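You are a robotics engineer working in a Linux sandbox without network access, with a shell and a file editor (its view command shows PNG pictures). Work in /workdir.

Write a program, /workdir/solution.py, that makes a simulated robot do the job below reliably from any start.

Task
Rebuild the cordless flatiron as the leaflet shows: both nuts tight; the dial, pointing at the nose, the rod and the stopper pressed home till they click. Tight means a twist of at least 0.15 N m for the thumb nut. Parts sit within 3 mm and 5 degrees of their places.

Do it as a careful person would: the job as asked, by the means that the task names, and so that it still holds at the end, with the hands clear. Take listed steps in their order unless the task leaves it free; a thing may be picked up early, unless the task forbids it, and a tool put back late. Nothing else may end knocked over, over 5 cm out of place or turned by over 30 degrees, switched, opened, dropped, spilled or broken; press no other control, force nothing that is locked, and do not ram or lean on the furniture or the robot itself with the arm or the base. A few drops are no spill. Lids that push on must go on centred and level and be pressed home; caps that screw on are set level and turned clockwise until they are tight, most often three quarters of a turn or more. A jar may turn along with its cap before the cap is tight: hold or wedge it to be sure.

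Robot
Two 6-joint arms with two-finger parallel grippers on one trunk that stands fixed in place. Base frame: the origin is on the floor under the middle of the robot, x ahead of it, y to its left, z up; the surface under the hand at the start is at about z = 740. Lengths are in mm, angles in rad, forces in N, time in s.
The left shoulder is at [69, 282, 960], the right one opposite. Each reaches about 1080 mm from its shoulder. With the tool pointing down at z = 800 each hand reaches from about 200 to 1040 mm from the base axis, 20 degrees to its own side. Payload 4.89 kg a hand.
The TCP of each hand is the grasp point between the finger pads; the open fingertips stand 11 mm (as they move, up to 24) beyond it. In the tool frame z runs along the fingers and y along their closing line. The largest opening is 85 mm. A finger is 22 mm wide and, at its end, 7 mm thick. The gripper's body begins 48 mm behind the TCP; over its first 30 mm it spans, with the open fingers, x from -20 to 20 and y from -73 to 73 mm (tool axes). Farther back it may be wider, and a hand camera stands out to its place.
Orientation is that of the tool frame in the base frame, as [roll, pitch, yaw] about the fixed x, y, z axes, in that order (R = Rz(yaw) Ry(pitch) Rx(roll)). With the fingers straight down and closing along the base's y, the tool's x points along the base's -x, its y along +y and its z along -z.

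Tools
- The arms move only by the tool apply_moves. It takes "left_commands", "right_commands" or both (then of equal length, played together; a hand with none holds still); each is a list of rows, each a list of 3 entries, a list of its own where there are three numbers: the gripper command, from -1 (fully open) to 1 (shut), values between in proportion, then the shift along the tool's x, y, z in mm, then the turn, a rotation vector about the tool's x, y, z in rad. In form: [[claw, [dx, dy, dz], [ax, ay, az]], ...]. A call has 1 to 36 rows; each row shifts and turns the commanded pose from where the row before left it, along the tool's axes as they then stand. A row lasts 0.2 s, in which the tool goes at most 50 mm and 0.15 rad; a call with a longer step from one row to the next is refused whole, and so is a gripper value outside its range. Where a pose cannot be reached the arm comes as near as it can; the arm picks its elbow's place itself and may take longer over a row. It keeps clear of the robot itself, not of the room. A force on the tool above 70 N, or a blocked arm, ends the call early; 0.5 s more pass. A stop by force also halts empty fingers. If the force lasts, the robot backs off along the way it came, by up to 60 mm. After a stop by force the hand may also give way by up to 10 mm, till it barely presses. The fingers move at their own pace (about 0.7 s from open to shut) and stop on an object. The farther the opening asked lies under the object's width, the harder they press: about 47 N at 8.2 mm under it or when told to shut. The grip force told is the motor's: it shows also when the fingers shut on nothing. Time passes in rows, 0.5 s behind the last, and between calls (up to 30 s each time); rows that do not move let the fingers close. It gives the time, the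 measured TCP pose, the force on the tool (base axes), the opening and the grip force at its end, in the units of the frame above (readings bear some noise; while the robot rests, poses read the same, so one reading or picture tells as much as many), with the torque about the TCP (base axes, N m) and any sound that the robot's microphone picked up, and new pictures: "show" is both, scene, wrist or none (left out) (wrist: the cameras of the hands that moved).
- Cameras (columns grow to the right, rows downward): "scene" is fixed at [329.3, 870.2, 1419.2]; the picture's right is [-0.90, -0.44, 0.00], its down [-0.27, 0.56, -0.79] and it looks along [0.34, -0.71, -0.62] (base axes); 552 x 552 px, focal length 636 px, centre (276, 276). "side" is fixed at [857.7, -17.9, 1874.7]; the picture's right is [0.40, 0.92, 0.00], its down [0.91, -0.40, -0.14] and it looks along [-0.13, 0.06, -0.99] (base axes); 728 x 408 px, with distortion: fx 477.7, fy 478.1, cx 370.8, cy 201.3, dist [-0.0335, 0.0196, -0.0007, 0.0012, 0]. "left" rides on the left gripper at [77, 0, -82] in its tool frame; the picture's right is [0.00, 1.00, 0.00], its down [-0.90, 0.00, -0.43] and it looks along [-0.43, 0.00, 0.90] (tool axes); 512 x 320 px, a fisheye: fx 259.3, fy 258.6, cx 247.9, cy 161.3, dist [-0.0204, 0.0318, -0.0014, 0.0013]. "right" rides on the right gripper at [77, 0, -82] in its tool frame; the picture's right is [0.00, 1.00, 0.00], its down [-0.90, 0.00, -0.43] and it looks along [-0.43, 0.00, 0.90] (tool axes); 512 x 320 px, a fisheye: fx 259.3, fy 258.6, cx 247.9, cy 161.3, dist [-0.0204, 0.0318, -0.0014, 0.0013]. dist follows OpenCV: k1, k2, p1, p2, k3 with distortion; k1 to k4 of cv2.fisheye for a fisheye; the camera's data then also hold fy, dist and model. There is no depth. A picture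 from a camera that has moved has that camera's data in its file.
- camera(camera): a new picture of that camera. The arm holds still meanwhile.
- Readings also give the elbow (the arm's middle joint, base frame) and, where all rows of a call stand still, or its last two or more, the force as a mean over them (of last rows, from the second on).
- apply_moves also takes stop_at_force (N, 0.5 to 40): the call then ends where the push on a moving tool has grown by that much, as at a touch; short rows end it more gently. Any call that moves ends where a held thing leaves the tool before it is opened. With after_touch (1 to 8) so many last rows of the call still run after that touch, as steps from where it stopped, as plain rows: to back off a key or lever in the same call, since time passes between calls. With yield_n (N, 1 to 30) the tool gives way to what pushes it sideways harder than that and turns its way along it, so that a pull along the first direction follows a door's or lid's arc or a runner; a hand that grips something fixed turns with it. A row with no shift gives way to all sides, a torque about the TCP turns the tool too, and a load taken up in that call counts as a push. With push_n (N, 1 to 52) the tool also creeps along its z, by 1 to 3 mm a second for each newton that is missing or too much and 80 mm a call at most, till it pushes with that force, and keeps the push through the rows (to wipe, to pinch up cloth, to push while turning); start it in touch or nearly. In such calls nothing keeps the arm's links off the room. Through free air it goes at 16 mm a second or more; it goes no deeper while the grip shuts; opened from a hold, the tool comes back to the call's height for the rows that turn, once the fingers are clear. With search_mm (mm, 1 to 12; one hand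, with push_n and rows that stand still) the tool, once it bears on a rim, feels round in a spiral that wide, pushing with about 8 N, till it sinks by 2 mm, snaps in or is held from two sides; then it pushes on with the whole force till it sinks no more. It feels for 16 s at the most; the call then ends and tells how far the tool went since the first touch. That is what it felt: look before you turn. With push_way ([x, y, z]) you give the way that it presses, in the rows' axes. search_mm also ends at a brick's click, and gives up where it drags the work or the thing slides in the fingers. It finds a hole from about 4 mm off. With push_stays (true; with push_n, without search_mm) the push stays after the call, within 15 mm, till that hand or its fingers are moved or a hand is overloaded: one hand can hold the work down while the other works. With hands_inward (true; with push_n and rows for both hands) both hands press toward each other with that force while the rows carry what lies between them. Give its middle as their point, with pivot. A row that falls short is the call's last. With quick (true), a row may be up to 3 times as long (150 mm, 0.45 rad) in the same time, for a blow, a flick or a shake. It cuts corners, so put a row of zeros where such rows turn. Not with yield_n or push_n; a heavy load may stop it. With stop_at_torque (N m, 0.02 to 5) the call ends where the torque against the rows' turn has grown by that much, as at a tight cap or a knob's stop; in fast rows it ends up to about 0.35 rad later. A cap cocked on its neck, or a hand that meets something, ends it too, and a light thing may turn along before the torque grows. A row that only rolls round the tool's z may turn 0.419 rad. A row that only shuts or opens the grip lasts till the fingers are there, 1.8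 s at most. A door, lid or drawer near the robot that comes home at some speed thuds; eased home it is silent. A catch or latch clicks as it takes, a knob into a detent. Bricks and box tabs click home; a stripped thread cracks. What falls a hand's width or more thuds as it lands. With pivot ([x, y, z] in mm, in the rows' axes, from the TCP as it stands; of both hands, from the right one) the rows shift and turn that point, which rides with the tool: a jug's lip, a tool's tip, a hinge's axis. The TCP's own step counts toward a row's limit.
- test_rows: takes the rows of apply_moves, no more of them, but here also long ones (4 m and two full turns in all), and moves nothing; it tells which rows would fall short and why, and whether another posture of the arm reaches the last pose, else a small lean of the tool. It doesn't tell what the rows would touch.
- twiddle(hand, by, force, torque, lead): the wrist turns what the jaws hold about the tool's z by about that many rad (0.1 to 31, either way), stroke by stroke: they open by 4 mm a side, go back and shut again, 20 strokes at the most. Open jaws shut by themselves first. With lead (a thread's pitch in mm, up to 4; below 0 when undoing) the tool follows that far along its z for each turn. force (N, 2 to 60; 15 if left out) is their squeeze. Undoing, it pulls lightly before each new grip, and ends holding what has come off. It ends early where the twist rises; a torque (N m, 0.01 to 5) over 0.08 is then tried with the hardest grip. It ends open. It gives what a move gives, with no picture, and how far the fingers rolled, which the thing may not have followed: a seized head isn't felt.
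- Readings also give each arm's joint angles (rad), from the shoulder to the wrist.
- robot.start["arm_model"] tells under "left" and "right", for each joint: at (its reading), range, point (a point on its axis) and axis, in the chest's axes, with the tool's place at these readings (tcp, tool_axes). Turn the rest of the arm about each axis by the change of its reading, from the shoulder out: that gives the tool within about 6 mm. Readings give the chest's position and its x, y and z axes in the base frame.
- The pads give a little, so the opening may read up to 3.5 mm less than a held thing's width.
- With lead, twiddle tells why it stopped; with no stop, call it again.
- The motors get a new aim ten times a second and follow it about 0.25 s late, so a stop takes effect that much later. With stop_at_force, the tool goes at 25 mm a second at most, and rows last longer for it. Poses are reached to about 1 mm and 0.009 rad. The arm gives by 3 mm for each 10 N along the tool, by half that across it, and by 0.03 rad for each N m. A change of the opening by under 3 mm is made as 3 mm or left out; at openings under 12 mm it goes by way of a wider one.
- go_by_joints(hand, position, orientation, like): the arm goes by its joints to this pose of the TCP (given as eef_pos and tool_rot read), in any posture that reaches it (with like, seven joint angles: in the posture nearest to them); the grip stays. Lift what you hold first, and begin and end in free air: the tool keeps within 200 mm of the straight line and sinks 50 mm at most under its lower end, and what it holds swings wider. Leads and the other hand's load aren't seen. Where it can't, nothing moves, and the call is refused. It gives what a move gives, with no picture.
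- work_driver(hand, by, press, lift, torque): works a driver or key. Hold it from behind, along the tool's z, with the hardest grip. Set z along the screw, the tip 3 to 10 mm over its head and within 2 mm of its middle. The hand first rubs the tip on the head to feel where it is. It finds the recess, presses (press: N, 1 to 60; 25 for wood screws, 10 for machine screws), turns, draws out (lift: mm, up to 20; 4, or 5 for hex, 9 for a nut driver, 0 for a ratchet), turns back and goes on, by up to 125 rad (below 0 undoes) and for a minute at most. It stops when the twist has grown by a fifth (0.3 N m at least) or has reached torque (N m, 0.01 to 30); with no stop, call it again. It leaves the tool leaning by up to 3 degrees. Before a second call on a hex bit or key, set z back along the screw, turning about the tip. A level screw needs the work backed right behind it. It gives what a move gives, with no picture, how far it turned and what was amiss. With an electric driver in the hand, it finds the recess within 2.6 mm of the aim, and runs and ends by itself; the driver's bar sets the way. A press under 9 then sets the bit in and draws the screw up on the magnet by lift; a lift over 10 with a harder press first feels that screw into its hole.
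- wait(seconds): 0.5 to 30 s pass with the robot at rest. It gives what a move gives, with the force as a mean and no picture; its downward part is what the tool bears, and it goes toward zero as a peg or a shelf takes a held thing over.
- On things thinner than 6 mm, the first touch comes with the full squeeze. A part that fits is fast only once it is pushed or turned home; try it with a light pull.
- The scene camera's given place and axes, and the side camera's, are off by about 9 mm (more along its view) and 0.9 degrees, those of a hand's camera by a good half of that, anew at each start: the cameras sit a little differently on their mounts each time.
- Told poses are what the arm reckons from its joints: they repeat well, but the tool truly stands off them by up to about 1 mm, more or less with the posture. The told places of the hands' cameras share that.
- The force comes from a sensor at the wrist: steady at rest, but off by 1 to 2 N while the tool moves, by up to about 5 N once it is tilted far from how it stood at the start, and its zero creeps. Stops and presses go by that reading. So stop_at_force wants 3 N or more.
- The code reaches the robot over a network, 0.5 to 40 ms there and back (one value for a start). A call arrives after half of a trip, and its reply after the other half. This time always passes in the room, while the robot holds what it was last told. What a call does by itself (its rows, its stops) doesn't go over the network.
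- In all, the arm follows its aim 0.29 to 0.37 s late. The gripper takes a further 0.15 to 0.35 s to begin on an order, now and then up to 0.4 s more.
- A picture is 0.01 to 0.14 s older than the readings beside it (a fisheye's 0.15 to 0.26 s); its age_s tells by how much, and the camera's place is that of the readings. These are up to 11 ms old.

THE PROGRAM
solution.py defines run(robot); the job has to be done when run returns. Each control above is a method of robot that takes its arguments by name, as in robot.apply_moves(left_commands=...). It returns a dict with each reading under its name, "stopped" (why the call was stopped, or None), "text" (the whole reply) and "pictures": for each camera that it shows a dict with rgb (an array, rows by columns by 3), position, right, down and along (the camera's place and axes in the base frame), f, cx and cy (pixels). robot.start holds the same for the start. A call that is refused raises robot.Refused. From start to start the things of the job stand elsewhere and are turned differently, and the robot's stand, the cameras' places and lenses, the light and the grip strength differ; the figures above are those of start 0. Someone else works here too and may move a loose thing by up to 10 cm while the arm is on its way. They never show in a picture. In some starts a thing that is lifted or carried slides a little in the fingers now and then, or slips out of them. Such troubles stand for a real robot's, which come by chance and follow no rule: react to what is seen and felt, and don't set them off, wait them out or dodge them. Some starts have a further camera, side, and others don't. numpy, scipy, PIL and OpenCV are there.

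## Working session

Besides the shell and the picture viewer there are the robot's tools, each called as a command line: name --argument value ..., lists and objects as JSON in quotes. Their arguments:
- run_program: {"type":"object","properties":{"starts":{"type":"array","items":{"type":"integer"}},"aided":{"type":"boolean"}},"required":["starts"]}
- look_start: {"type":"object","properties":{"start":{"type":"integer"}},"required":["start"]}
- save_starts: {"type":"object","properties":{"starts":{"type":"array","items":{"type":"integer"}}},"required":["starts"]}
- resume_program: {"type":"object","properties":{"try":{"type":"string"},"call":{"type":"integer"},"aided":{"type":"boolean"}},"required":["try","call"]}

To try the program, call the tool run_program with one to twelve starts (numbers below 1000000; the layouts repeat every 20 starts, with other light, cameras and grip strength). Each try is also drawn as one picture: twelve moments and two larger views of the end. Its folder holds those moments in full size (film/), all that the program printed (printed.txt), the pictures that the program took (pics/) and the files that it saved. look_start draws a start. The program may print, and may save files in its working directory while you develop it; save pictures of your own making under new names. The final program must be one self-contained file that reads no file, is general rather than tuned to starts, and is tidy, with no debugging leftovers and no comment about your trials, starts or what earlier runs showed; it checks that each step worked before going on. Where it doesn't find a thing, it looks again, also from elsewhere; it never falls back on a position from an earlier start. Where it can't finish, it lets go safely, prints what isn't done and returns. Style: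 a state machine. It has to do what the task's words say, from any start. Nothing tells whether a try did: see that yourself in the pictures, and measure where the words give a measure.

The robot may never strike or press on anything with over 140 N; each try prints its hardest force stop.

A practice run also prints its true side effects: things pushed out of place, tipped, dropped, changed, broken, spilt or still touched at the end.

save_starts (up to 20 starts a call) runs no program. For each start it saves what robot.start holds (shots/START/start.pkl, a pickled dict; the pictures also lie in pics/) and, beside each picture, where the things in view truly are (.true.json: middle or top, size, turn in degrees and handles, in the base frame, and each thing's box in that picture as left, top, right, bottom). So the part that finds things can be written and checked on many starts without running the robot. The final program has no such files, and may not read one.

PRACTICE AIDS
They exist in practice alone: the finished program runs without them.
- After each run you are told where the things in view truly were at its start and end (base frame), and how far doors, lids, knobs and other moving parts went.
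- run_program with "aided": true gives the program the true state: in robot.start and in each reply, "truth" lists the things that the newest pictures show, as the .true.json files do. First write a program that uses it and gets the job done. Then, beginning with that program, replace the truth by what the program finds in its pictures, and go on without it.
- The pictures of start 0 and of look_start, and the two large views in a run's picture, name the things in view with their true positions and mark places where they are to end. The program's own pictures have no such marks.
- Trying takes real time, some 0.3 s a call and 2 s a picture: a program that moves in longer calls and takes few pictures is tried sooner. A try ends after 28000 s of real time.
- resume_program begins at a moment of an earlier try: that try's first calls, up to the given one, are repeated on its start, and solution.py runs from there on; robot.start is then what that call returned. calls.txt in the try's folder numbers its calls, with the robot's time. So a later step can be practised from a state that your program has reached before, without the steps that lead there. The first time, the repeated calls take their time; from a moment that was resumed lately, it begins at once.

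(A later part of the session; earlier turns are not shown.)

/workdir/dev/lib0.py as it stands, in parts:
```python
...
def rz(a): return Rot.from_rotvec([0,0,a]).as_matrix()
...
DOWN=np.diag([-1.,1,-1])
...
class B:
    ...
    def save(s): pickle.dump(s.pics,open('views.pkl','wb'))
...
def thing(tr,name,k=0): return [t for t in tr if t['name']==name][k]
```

```bash
cd /workdir/dev && cat > off.py <<'E'
import pickle,numpy as np,cv2
from PIL import Image,ImageDraw
from scipy.spatial.transform import Rotation as Rot
from scipy.optimize import least_squares
from lib0 import rz,ry,rx,D,thing,DOWN
np.set_printoptions(precision=2,suppress=True,linewidth=160)
M0=Rot.from_rotvec([-.3487,-.3487,1.5420]).as_matrix()
def campose(p,m=np.zeros(6),mode=0):
    C=np.c_[p['right'],p['down'],p['along']]; t=np.array(p['position'])
    if mode&1: t=p['tool'][0]+p['tool'][1]@np.array([77,0,-82])
    if mode&2: C=p['tool'][1]@M0
    return t+C@m[:3], C@Rot.from_rotvec(m[3:]/1000).as_matrix()
def proj(p,P,m=np.zeros(6),mode=0):
    t,C=campose(p,m,mode); q=(np.asarray(P,float)-t)@C
    r=np.hypot(q[...,0],q[...,1])+1e-9; th=np.arctan2(r,q[...,2]); k=p['dist']; t2=th*th
    d=th*(1+t2*(k[0]+t2*(k[1]+t2*(k[2]+t2*k[3]))))/r
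    return np.stack([p['f']*d*q[...,0]+p['cx'],p['fy']*d*q[...,1]+p['cy']],-1)
def ortho(p,m,o,u,v,w,h,res):
    X,Y=np.meshgrid((np.arange(int(w/res))+.5)*res-w/2,(np.arange(int(h/res))+.5)*res-h/2)
    uv=proj(p,np.array(o)+X[...,None]*u+Y[...,None]*v,m).astype(np.float32)
    return cv2.remap(p['rgb'],uv[...,0],uv[...,1],cv2.INTER_CUBIC)
def grid(im,w,h,res,step=10,gam=1):
    im=Image.fromarray((255*(im/255.)**gam).astype(np.uint8)); d=ImageDraw.Draw(im)
    for x in range(-int(w/2//step)*step,int(w/2)+1,step):
        d.text(((x+w/2)/res-6,0),str(x),fill=(255,0,0))
        for y in range(-int(h/2//step)*step,int(h/2)+1,step):
            a,b=(x+w/2)/res,(y+h/2)/res; d.rectangle([a-1,b-1,a,b],fill=(255,0,0))
            if x==0: d.text((0,b-5),str(y),fill=(255,0,0))
    return im
def dark(p,uv,r,ch=1):
    g=p['rgb'][...,ch].astype(np.float32); s=cv2.GaussianBlur(g,(0,0),r*2)-cv2.GaussianBlur(g,(0,0),r*.6)
    x,y=int(uv[0]),int(uv[1]); R=10
    if not(25<x<487 and 25<y<295): return None
    w=s[y-R:y+R+1,x-R:x+R+1]; j,i=np.unravel_index(w.argmax(),w.shape); x+=i-R; y+=j-R
    R=int(r*1.3+3); w=g[y-R:y+R+1,x-R:x+R+1]; ring=np.r_[w[0],w[-1],w[:,0],w[:,-1]]; bg=np.median(ring)
    if ring.min()<.7*bg or w.min()>.6*bg: return None
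    a=np.clip((bg-w)/(bg-w.min())*2.5-.5,0,1); Y,X=np.mgrid[-R:R+1,-R:R+1]
    return np.array([x+(a*X).sum()/a.sum(),y+(a*Y).sum()/a.sum()])
def calib(P,X0,rad=3.5,mode=0,ch=1,zfix=False):
    m=np.zeros(6); X=X0.copy()
    for it in range(3):
        obs=[]
        for p in P:
            for j,x in enumerate(X):
                uv=dark(p,proj(p,x,m,mode),rad*259/np.linalg.norm(x-p['position']),ch)
                if uv is not None: obs.append((p,j,uv))
        def f(z): 
            Y=z[6:].reshape(-1,3)
            return np.concatenate([proj(p,Y[j],z[:6],mode)-uv for p,j,uv in obs]+[z[:6]*.02,(Y[:,2]-X0[:,2])*zfix])
        r=least_squares(f,np.r_[m,X.ravel()],loss='cauchy' if it else 'soft_l1',f_scale=.5); m=r.x[:6]; X=r.x[6:].reshape(-1,3)
    e=np.hypot(*r.fun[:2*len(obs)].reshape(-1,2).T)
    print(mode,len(obs),'med err',np.median(e).round(3),np.percentile(e,85).round(2),m)
    return m,X
E
cat > c1.py <<'E'
from off import *
out={}
for s in (6,17):
    P=pickle.load(open(f'../runs/004_start{s}/views.pkl','rb'))
    t=thing(P[18]['truth'],'iron skirt'); c=np.array(t['centre']); R=rz(t['yaw']*D); c[2]=0
    X0=np.array([c+R@[x,0,768] for x in (-46,-16,36,104)])
    for mode in (3,2,1,0):
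        m,X=calib(P[18:28],X0,mode=mode)
    print((X-c)@R, np.linalg.norm(X-X[0],axis=1)); out[s]=(m,X)
pickle.dump(out,open('cal_left.pkl','wb'))
E
python3 c1.py
```

```text
3 39 med err 0.115 0.23 [ -0.41   1.2   -1.1  -10.8   -6.59   1.73]
2 39 med err 0.156 0.25 [ -0.19   0.78  -1.33 -13.26  -7.51   4.4 ]
1 39 med err 0.163 0.24 [-0.98  1.84 -1.39 -7.79 -3.82 -4.49]
0 39 med err 0.142 0.29 [ -0.76   1.36  -1.49 -10.45  -4.75  -1.81]
[[-49.92  -0.16 766.06]
 [-21.89   0.07 766.02]
 [ 37.22   0.41 765.97]
 [ 97.32   0.8  765.92]] [  0.    28.03  87.14 147.24]
3 27 med err 0.123 0.22 [ 5.05 -1.19 -3.55  0.35  5.39 -3.61]
2 27 med err 0.169 0.28 [ 6.09 -1.51 -4.05 -1.9   1.39 -0.11]
1 27 med err 0.147 0.27 [ 3.94 -1.54 -3.57 -0.76 10.46 -9.19]
0 27 med err 0.138 0.3 [ 4.98 -1.91 -4.31 -3.23  6.44 -5.73]
[[-49.1   -0.17 765.8 ]
 [-21.08   0.06 765.88]
 [ 37.98   0.41 765.88]
 [ 98.16   0.8  765.73]] [  0.    28.02  87.09 147.27]
```

```bash
cd /workdir/dev && sed -i 's/mode=0/mode=3/g' off.py && sed -i 's/(3,2,1,0)/(3,)/' c1.py && python3 c1.py >/dev/null && cat > c2.py <<'E'
from off import *
P=pickle.load(open('../runs/004_start6/views.pkl','rb')); m,X=pickle.load(open('cal_left.pkl','rb'))[6]
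u=X[3]-X[0]; u[2]=0; u/=np.linalg.norm(u); z=np.array([0,0,1.]); v=np.cross(z,u); o=X[0].copy(); o[2]=746
ims=[]
for i,zz in ((26,20),(26,0),(19,20),(19,0)):
    ims.append(grid(ortho(P[i],m,o+50*u+zz*z,u,v,260,130,.26),260,130,.26,gam=.7))
ims.append(grid(ortho(P[25],m,o+50*u,u,-z,260,130,.26),260,130,.26,gam=.7))
ims.append(grid(ortho(P[28],m,o+168*u,v,-z,130,65,.13),130,65,.13,gam=.7))
W=Image.new('RGB',(2000,1500))
for k,im in enumerate(ims): W.paste(im,((k%2)*1000,(k//2)*500))
W.save('../m.png')
E
python3 c2.py
```

```text
(no output)
```

View /workdir/m.png

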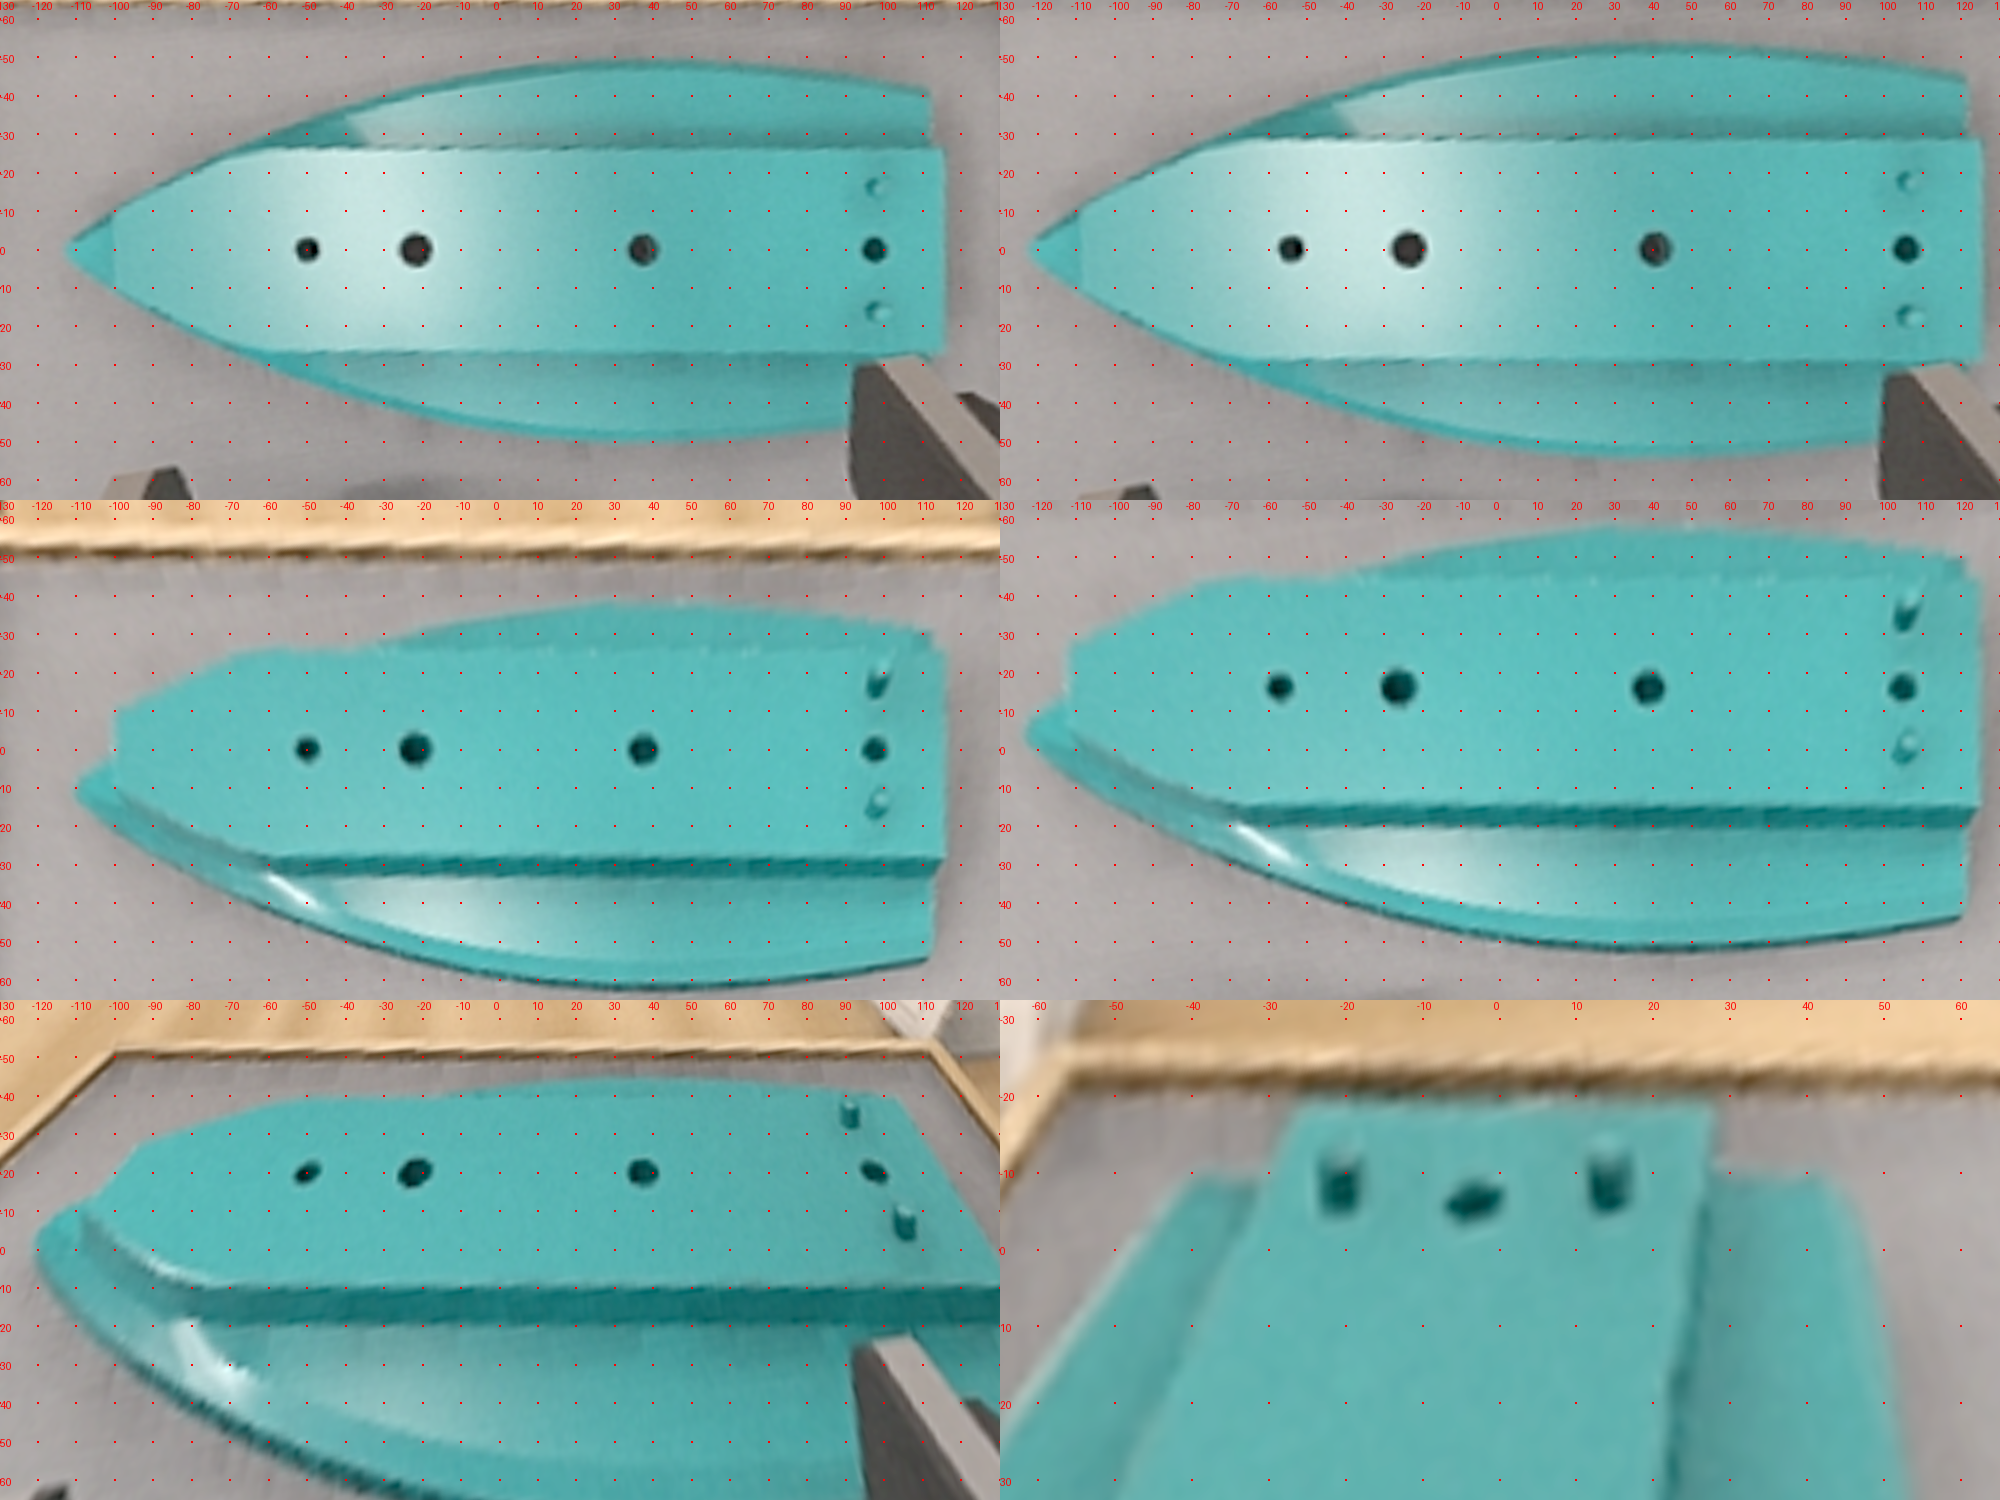

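```bash
cd /workdir/dev && cat > c3.py <<'E'
from off import *
P12=pickle.load(open('../runs/003_start12/views.pkl','rb'))
P6=pickle.load(open('../runs/004_start6/views.pkl','rb')); P17=pickle.load(open('../runs/004_start17/views.pkl','rb'))
for nm,P in (('12',P12),('17',P17),('6',P6)):
    last={}
    for i,p in enumerate(P):
        for t in p['truth']:
            k=t['name']
            if k=='thumb nut': continue
            v=np.r_[t['centre'][:2],t['yaw']]
            if t['centre'][2]<800:
                if k in last and np.abs(v-last[k]).max()>2: print(nm,i,p['tag'],k,last[k],v)
                last[k]=v
z=np.array([0,0,1.])
def fr(p,name,k=0):
    t=thing(p['truth'],name,k); R=rz(t['yaw']*D); return np.r_[t['centre'][:2],t['foot_top_z'][0]],R[:,0],R[:,1]
o,u,v=fr(P12[0],'iron skirt'); ml,X=calib(P12[0:3],np.array([o+u*(x-49.5)+20*z for x in (0,28,87,147)]),zfix=True)
cal={}
for s,P,idx in ((17,P17,[0,1,2,13,14,15,16,17]),(6,P6,[0,1,2,13,14,15,16,17]),(12,P12,[32,33,34,48,49,50,56,57,58,59,60,61])):
    o,u,v=fr(P[idx[-2]],'fittings tray')
    cal[s],X=calib([P[i] for i in idx],np.array([o-75*u+y*v+26*z for y in (-95,-15)]),rad=5,ch=0,zfix=True); print((X-o)@np.c_[u,v,z])
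pickle.dump(cal,open('cal_right.pkl','wb'))
W=Image.new('RGB',(2000,1500))
o,u,v=fr(P17[2],'soleplate'); W.paste(grid(ortho(P17[2],cal[17],o+6*z,u,v,260,130,.26),260,130,.26),(0,0))
o,u,v=fr(P6[4],'soleplate'); W.paste(grid(ortho(P6[4],cal[6],o+50*z,u,-z,260,130,.26),260,130,.26),(1000,0))
o,u,v=fr(P12[9],'water tank')
W.paste(grid(ortho(P12[9],ml,o+55*z,u,v,110,88,.22),110,88,.22),(0,500)); W.paste(grid(ortho(P12[9],ml,o+28*z,u,v,110,88,.22),110,88,.22),(500,500))
t,R=P12[11]['other']; W.paste(grid(ortho(P12[11],cal[12],t-32.7*z-[0,26,0]+30*z,np.array([1.,0,0]),-z,110,88,.22),110,88,.22,gam=.7),(1000,500))
o,u,v=fr(P12[16],'heel block'); W.paste(grid(ortho(P12[16],ml,o+55*z,v,u,75,60,.15),75,60,.15,gam=1.5),(1500,500))
o,u,v=fr(P12[24],'iron handle'); W.paste(grid(ortho(P12[24],cal[12],o+16*z,u,v,200,50,.2),200,50,.2),(0,900))
t,R=P12[27]['other']; W.paste(grid(ortho(P12[27],ml,t-26.7*z+[0,15,0],np.array([1.,0,0]),-z,200,60,.2),200,60,.2),(0,1150))
o,u,v=fr(P17[16],'fittings tray'); W.paste(grid(ortho(P17[16],cal[17],o+11*z,v,u,330,270,.45),330,270,.45,step=20),(1000,900))
W.save('../m.png')
E
python3 c3.py
```

```text
Traceback (most recent call last):
  File "/workdir/dev/c3.py", line 10, in <module>
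    v=np.r_[t['centre'][:2],t['yaw']]
                            ~^^^^^^^
KeyError: 'yaw'
```

View /workdir/m.png

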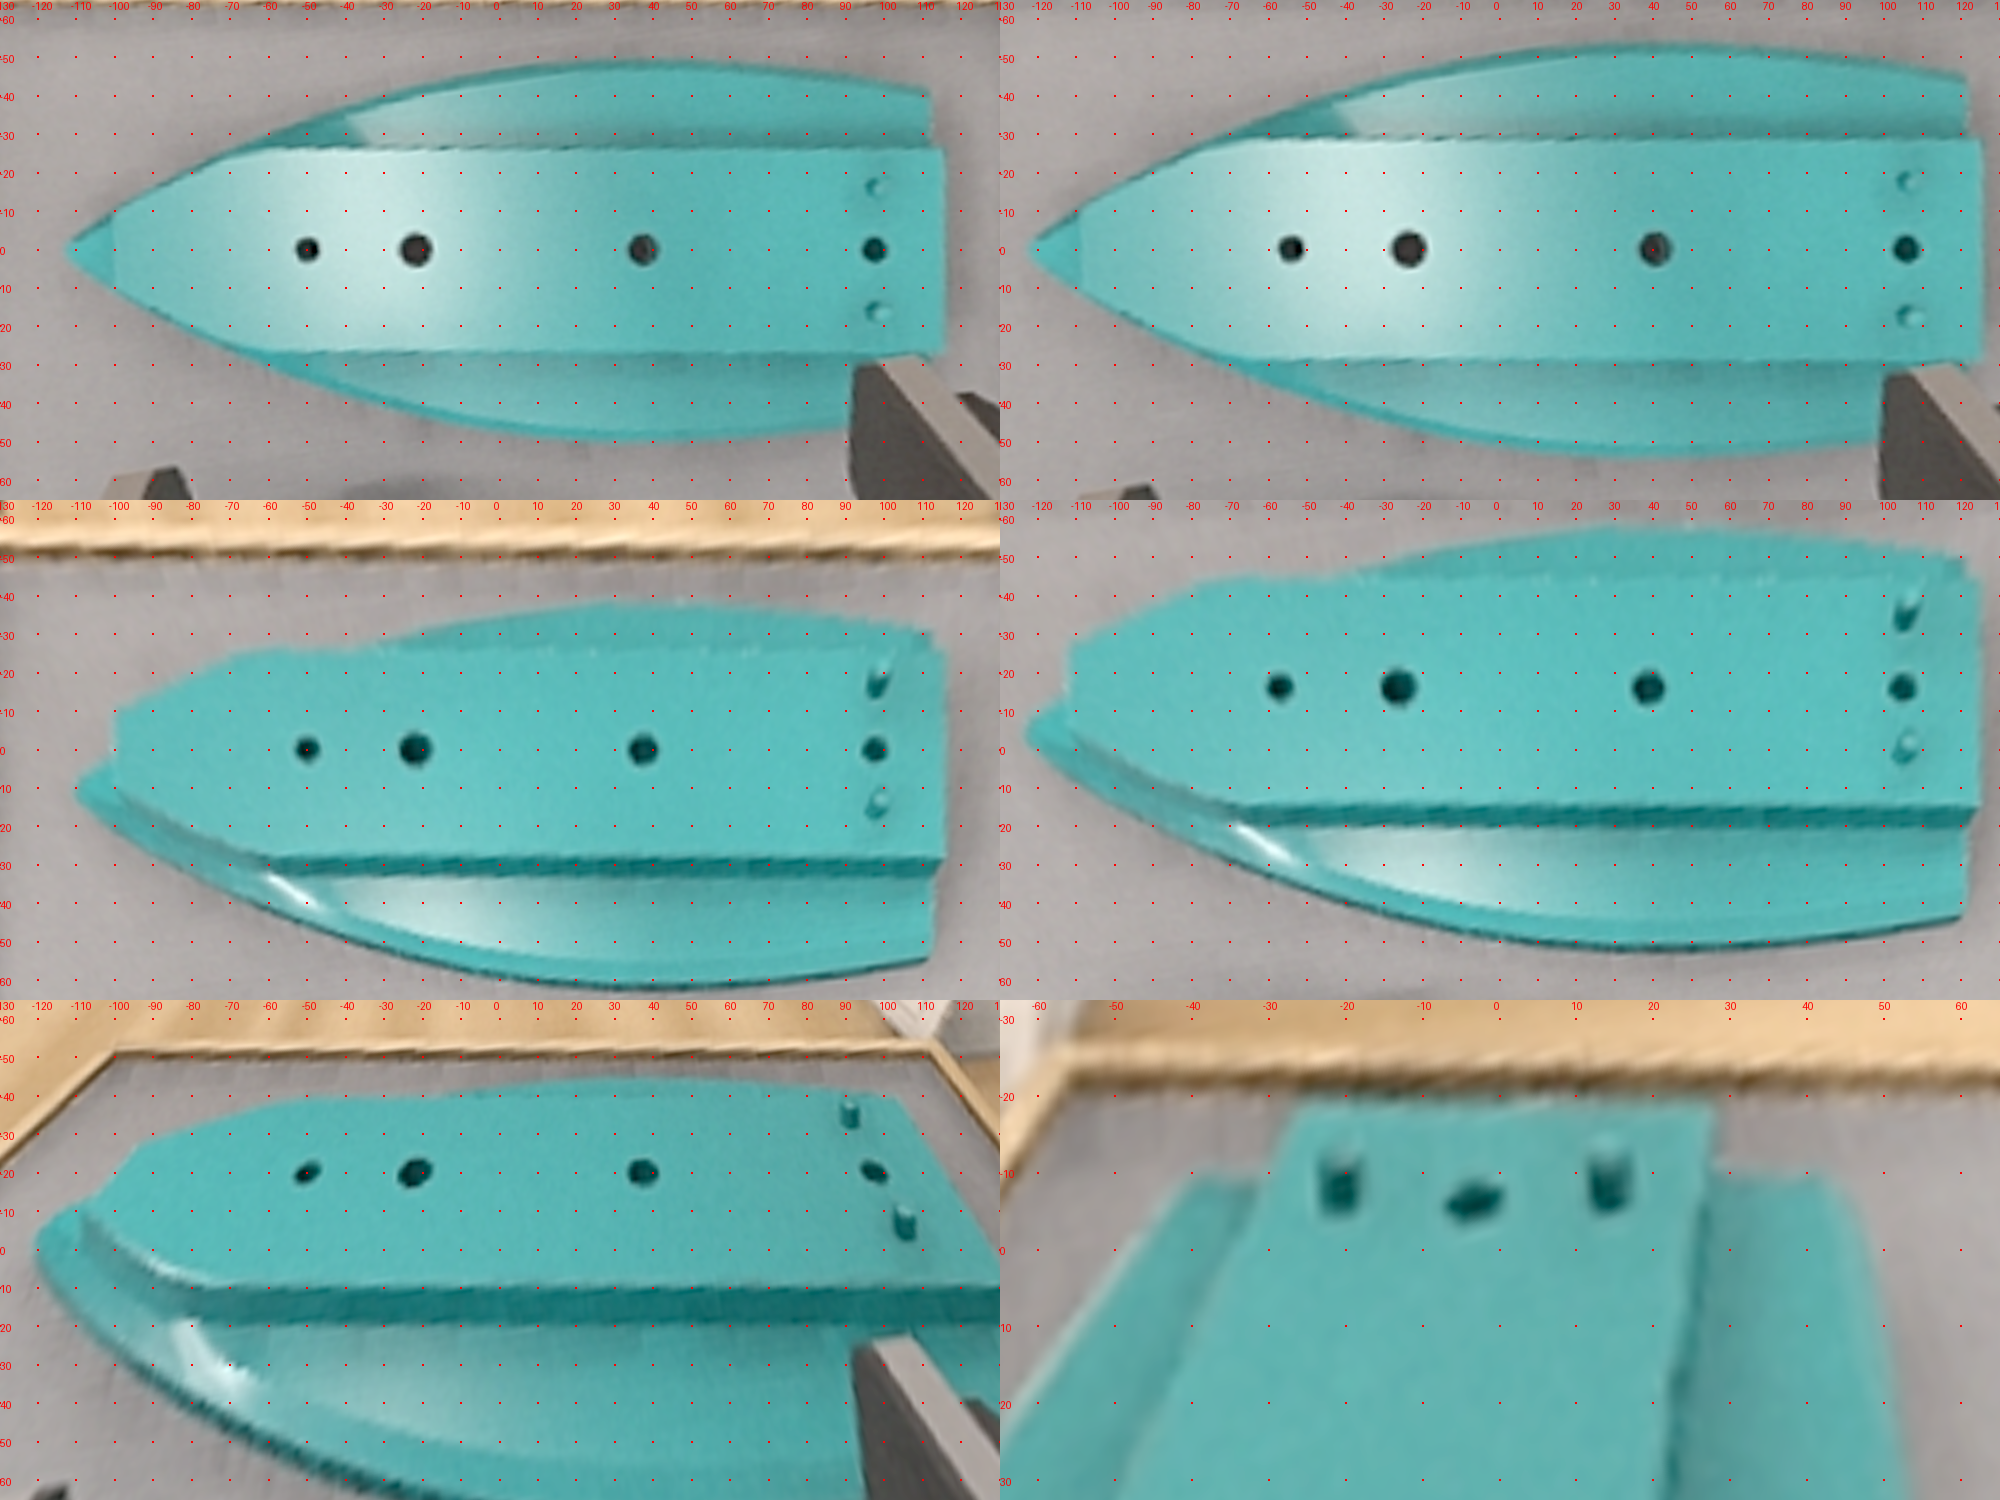

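```bash
cd /workdir/dev && sed -i "s/if k=='thumb nut': continue/if 'yaw' not in t: print(nm,i,t) if i<5 else 0\n            if k=='thumb nut' or 'yaw' not in t: continue/" c3.py && python3 c3.py 2>&1 | cut -c1-220
```

```text
numpy/_core/fromnumeric.py:3860: RuntimeWarning: Mean of empty slice.
  return _methods._mean(a, axis=axis, dtype=dtype,
numpy/_core/_methods.py:144: RuntimeWarning: invalid value encountered in scalar divide
  ret = ret.dtype.type(ret / rcount)
12 1 {'name': 'yellow napkin', 'centre': [595.0, 688.0, 754.0], 'corners': [[642.0, 645.0, 757.0], [655.0, 779.0, 752.0], [504.0, 680.0, 742.0], [524.0, 578.0, 742.0]], 'top_z': 783.0, 'own_corners': [[655.0, 779.0, 752.
12 2 {'name': 'yellow napkin', 'centre': [595.0, 688.0, 754.0], 'corners': [[642.0, 645.0, 757.0], [655.0, 779.0, 752.0], [504.0, 680.0, 742.0], [524.0, 578.0, 742.0]], 'top_z': 783.0, 'own_corners': [[655.0, 779.0, 752.
12 3 iron skirt side iron skirt [651. 297.   4.] [652. 285.  10.]
12 27 iron handle side anti-scale rod [ 620. -324.   56.] [ 623. -326.  -17.]
12 30 iron handle under water tank [554. 372.   4.] [561. 355.   1.]
12 31 iron handle under water tank [561. 355.   1.] [565. 345.   0.]
12 38 thermostat dial under iron skirt [652. 283.  10.] [644. 247.  21.]
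12 38 thermostat dial under water tank [565. 346.   0.] [559. 331. -13.]
12 39 thermostat dial under water tank [559. 331. -13.] [555. 305. -17.]
12 43 thumb nut side anti-scale rod [ 623. -326.  -17.] [ 621. -325.  -21.]
17 25 skirt iron skirt [714. 311.  12.] [715. 341.  12.]
17 34 after soleplate [645.  42. 133.] [552.  57.  93.]
6 25 skirt heel block [688. 531. 160.] [685. 532. 161.]
6 34 after soleplate [651.  66. -16.] [515.  39. -55.]
3 7 med err 0.019 0.02 [-2.02 -3.07  0.05  0.57  1.97  0.75]
Traceback (most recent call last):
  File "/workdir/dev/c3.py", line 22, in <module>
    cal[s],X=calib([P[i] for i in idx],np.array([o-75*u+y*v+26*z for y in (-95,-15)]),rad=5,ch=0,zfix=True); print((X-o)@np.c_[u,v,z])
             ~~~~~^^^^^^^^^^^^^^^^^^^^^^^^^^^^^^^^^^^^^^^^^^^^^^^^^^^^^^^^^^^^^^^^^^^^^^^^^^^^^^^^^^^^^^^^^
  File "/workdir/dev/off.py", line 52, in calib
    print(mode,len(obs),'med err',np.median(e).round(3),np.percentile(e,85).round(2),m)
                                                        ~~~~~~~~~~~~~^^^^^^
IndexError: index -1 is out of bounds for axis 0 with size 0
```

```bash
cd /workdir/dev && python3 - <<'E'
s=open('c3.py').read()
a=s.index("for nm,P in"); b=s.index("z=np.array")
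s=s[:a]+s[b:]
s=s.replace("np.array([o-75*u+y*v+26*z for y in (-95,-15)])","np.array([o+75*u+y*v+26*z for y in (-95,-30)])")
open('c3.py','w').write(s)
s=open('off.py').read().replace("ring.min()<.7*bg","np.percentile(ring,10)<.7*bg"); open('off.py','w').write(s)
E
python3 c3.py 2>&1 | cut -c1-220 | tail -12
```

```text
3 7 med err 0.019 0.02 [-2.02 -3.07  0.05  0.57  1.97  0.75]
3 8 med err 2.009 2.54 [ 2.73  0.69 -1.52 -9.99  7.42 -1.22]
[[ 60.05 -96.96  25.78]
 [ 60.57 -29.62  26.22]]
3 6 med err 0.635 4.93 [  2.55 -14.17  -9.77  -5.53   1.28  -0.49]
[[  78.21 -106.8    25.91]
 [  79.02  -39.18   26.09]]
3 11 med err 0.45 4.17 [  5.91  -4.27  -0.82 -16.43 -23.39   8.4 ]
[[  79.07 -105.7    25.91]
 [  60.96  -29.82   26.11]]
```

```bash
cd /workdir/dev && sed -i 's/o+75\*u+y\*v+26\*z for y in (-95,-30)/o+60*u+y*v+26*z for y in (-98,-30)/' c3.py && sed -i 's/R=10$/R=7/' off.py && python3 c3.py 2>&1 | cut -c1-220 | tail -12
```

```text
3 7 med err 0.019 0.02 [-2.02 -3.07  0.05  0.57  1.97  0.75]
3 8 med err 0.052 0.1 [ 5.39 -1.26 -1.18 -7.66 -1.54  3.89]
[[ 60.77 -99.8   18.32]
 [ 60.35 -30.11  26.03]]
3 8 med err 0.1 0.17 [-1.07  4.07 -0.43 -4.35  1.65 -8.  ]
[[ 59.88 -99.91  18.19]
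 [ 60.06 -30.27  26.03]]
3 19 med err 0.648 2.01 [  5.17  -2.76  -0.61  -8.63 -19.39   2.47]
[[  60.62 -100.04   19.15]
 [  60.51  -29.45   25.95]]
```

View /workdir/m.png

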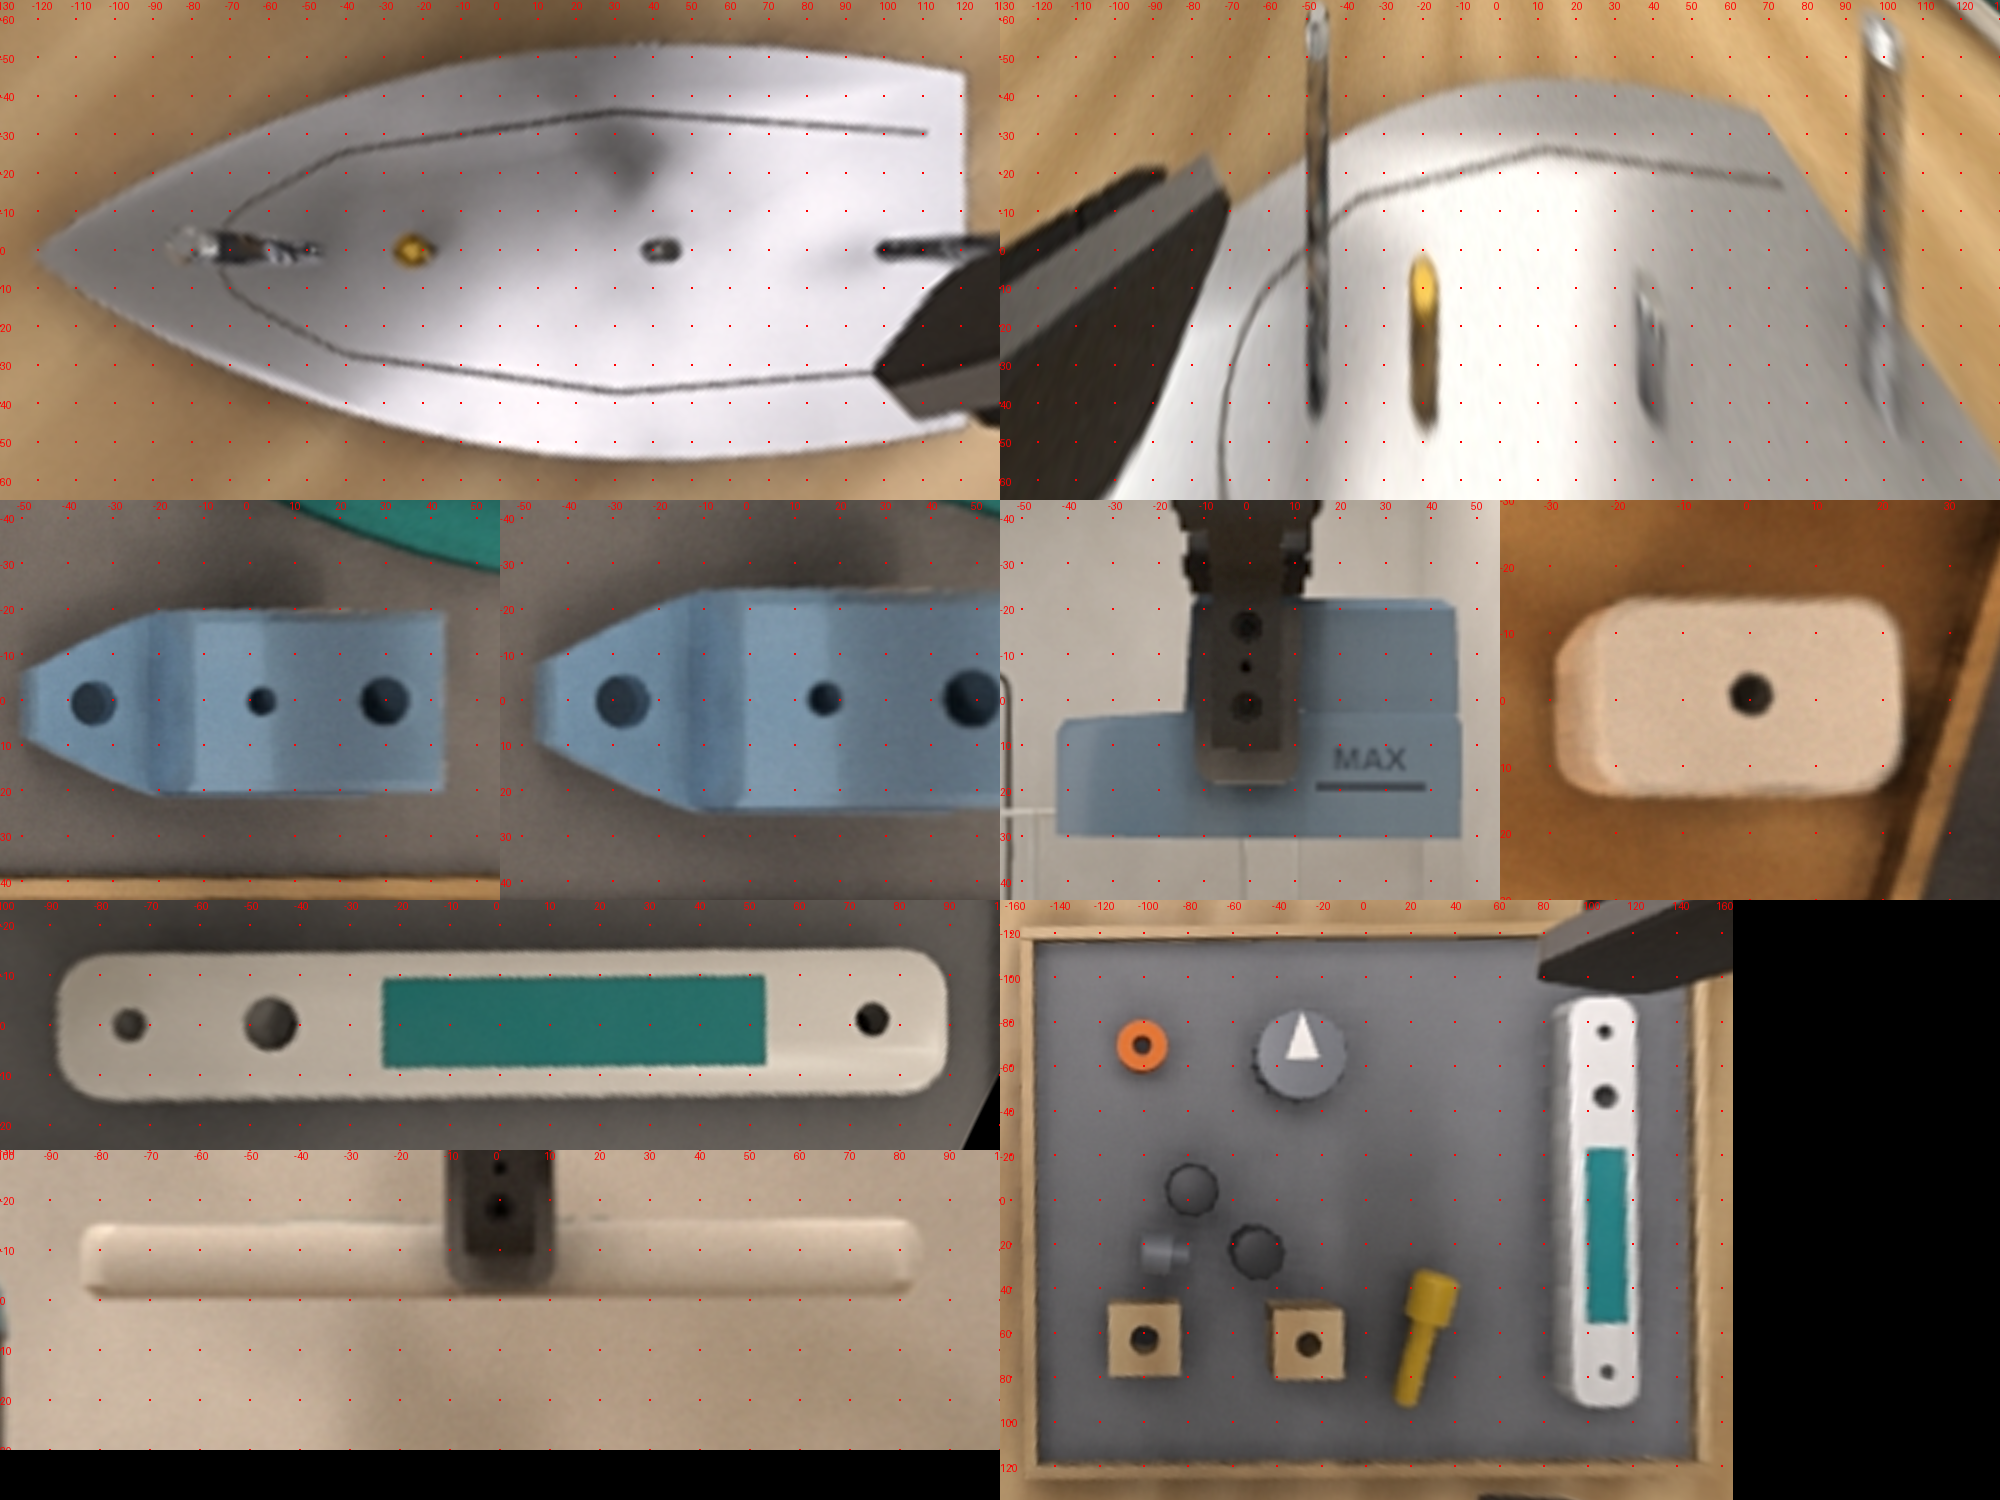

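```bash
cd /workdir/dev && cat > c4.py <<'E'
from off import *
P12=pickle.load(open('../runs/003_start12/views.pkl','rb'));P7=pickle.load(open('../runs/002_start7/views.pkl','rb'))
cal=pickle.load(open('cal_right.pkl','rb')); m=np.array([4,-2,-0.6,-3,-8,2.]); z=np.array([0,0,1.]); x=np.array([1.,0,0]); y=np.array([0,1.,0])
W=Image.new('RGB',(1950,1300))
for k,i in enumerate((3,5)):
    t,R=P12[i]['other']; W.paste(grid(ortho(P12[i],cal[12],t+60*z,x,-z,240,200,.4),240,200,.4,step=20,gam=.55),(600*k,0))
t,R=P12[7]['other']; W.paste(grid(ortho(P12[7],cal[12],t+120*y,x,-z,240,200,.4),240,200,.4,step=20,gam=.55),(1200,0))
a=np.arcsin(265/297); up=np.array([np.cos(a),0,np.sin(a)])
W.paste(grid(ortho(P7[12],np.zeros(6),np.array([829.5,100,740])+150*up,-y,-up,480,360,.6),480,360,.6,step=30),(0,500))
d=pickle.load(open('../shots/7/start.pkl','rb')); 
p=d['pictures']['side']; X,Y=np.meshgrid(np.arange(1000)*2.-1000+100,np.arange(600)*2.-600+700); Q=np.stack([Y,X,X*0+740],-1)
q=(Q-p['position'])@np.c_[p['right'],p['down'],p['along']]; u=q[...,:2]/q[...,2:]; r2=(u**2).sum(-1,keepdims=True); u=u*(1+p['dist'][0]*r2+p['dist'][1]*r2*r2)*p['f']+[p['cx'],p['cy']]
W.paste(grid(cv2.remap(p['rgb'],u.astype(np.float32),None,cv2.INTER_LINEAR),2000,1200,2,step=100),(820,500))
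W.crop((0,0,1820,1100)).save('../m.png')
E
python3 c4.py
```

```text
(no output)
```

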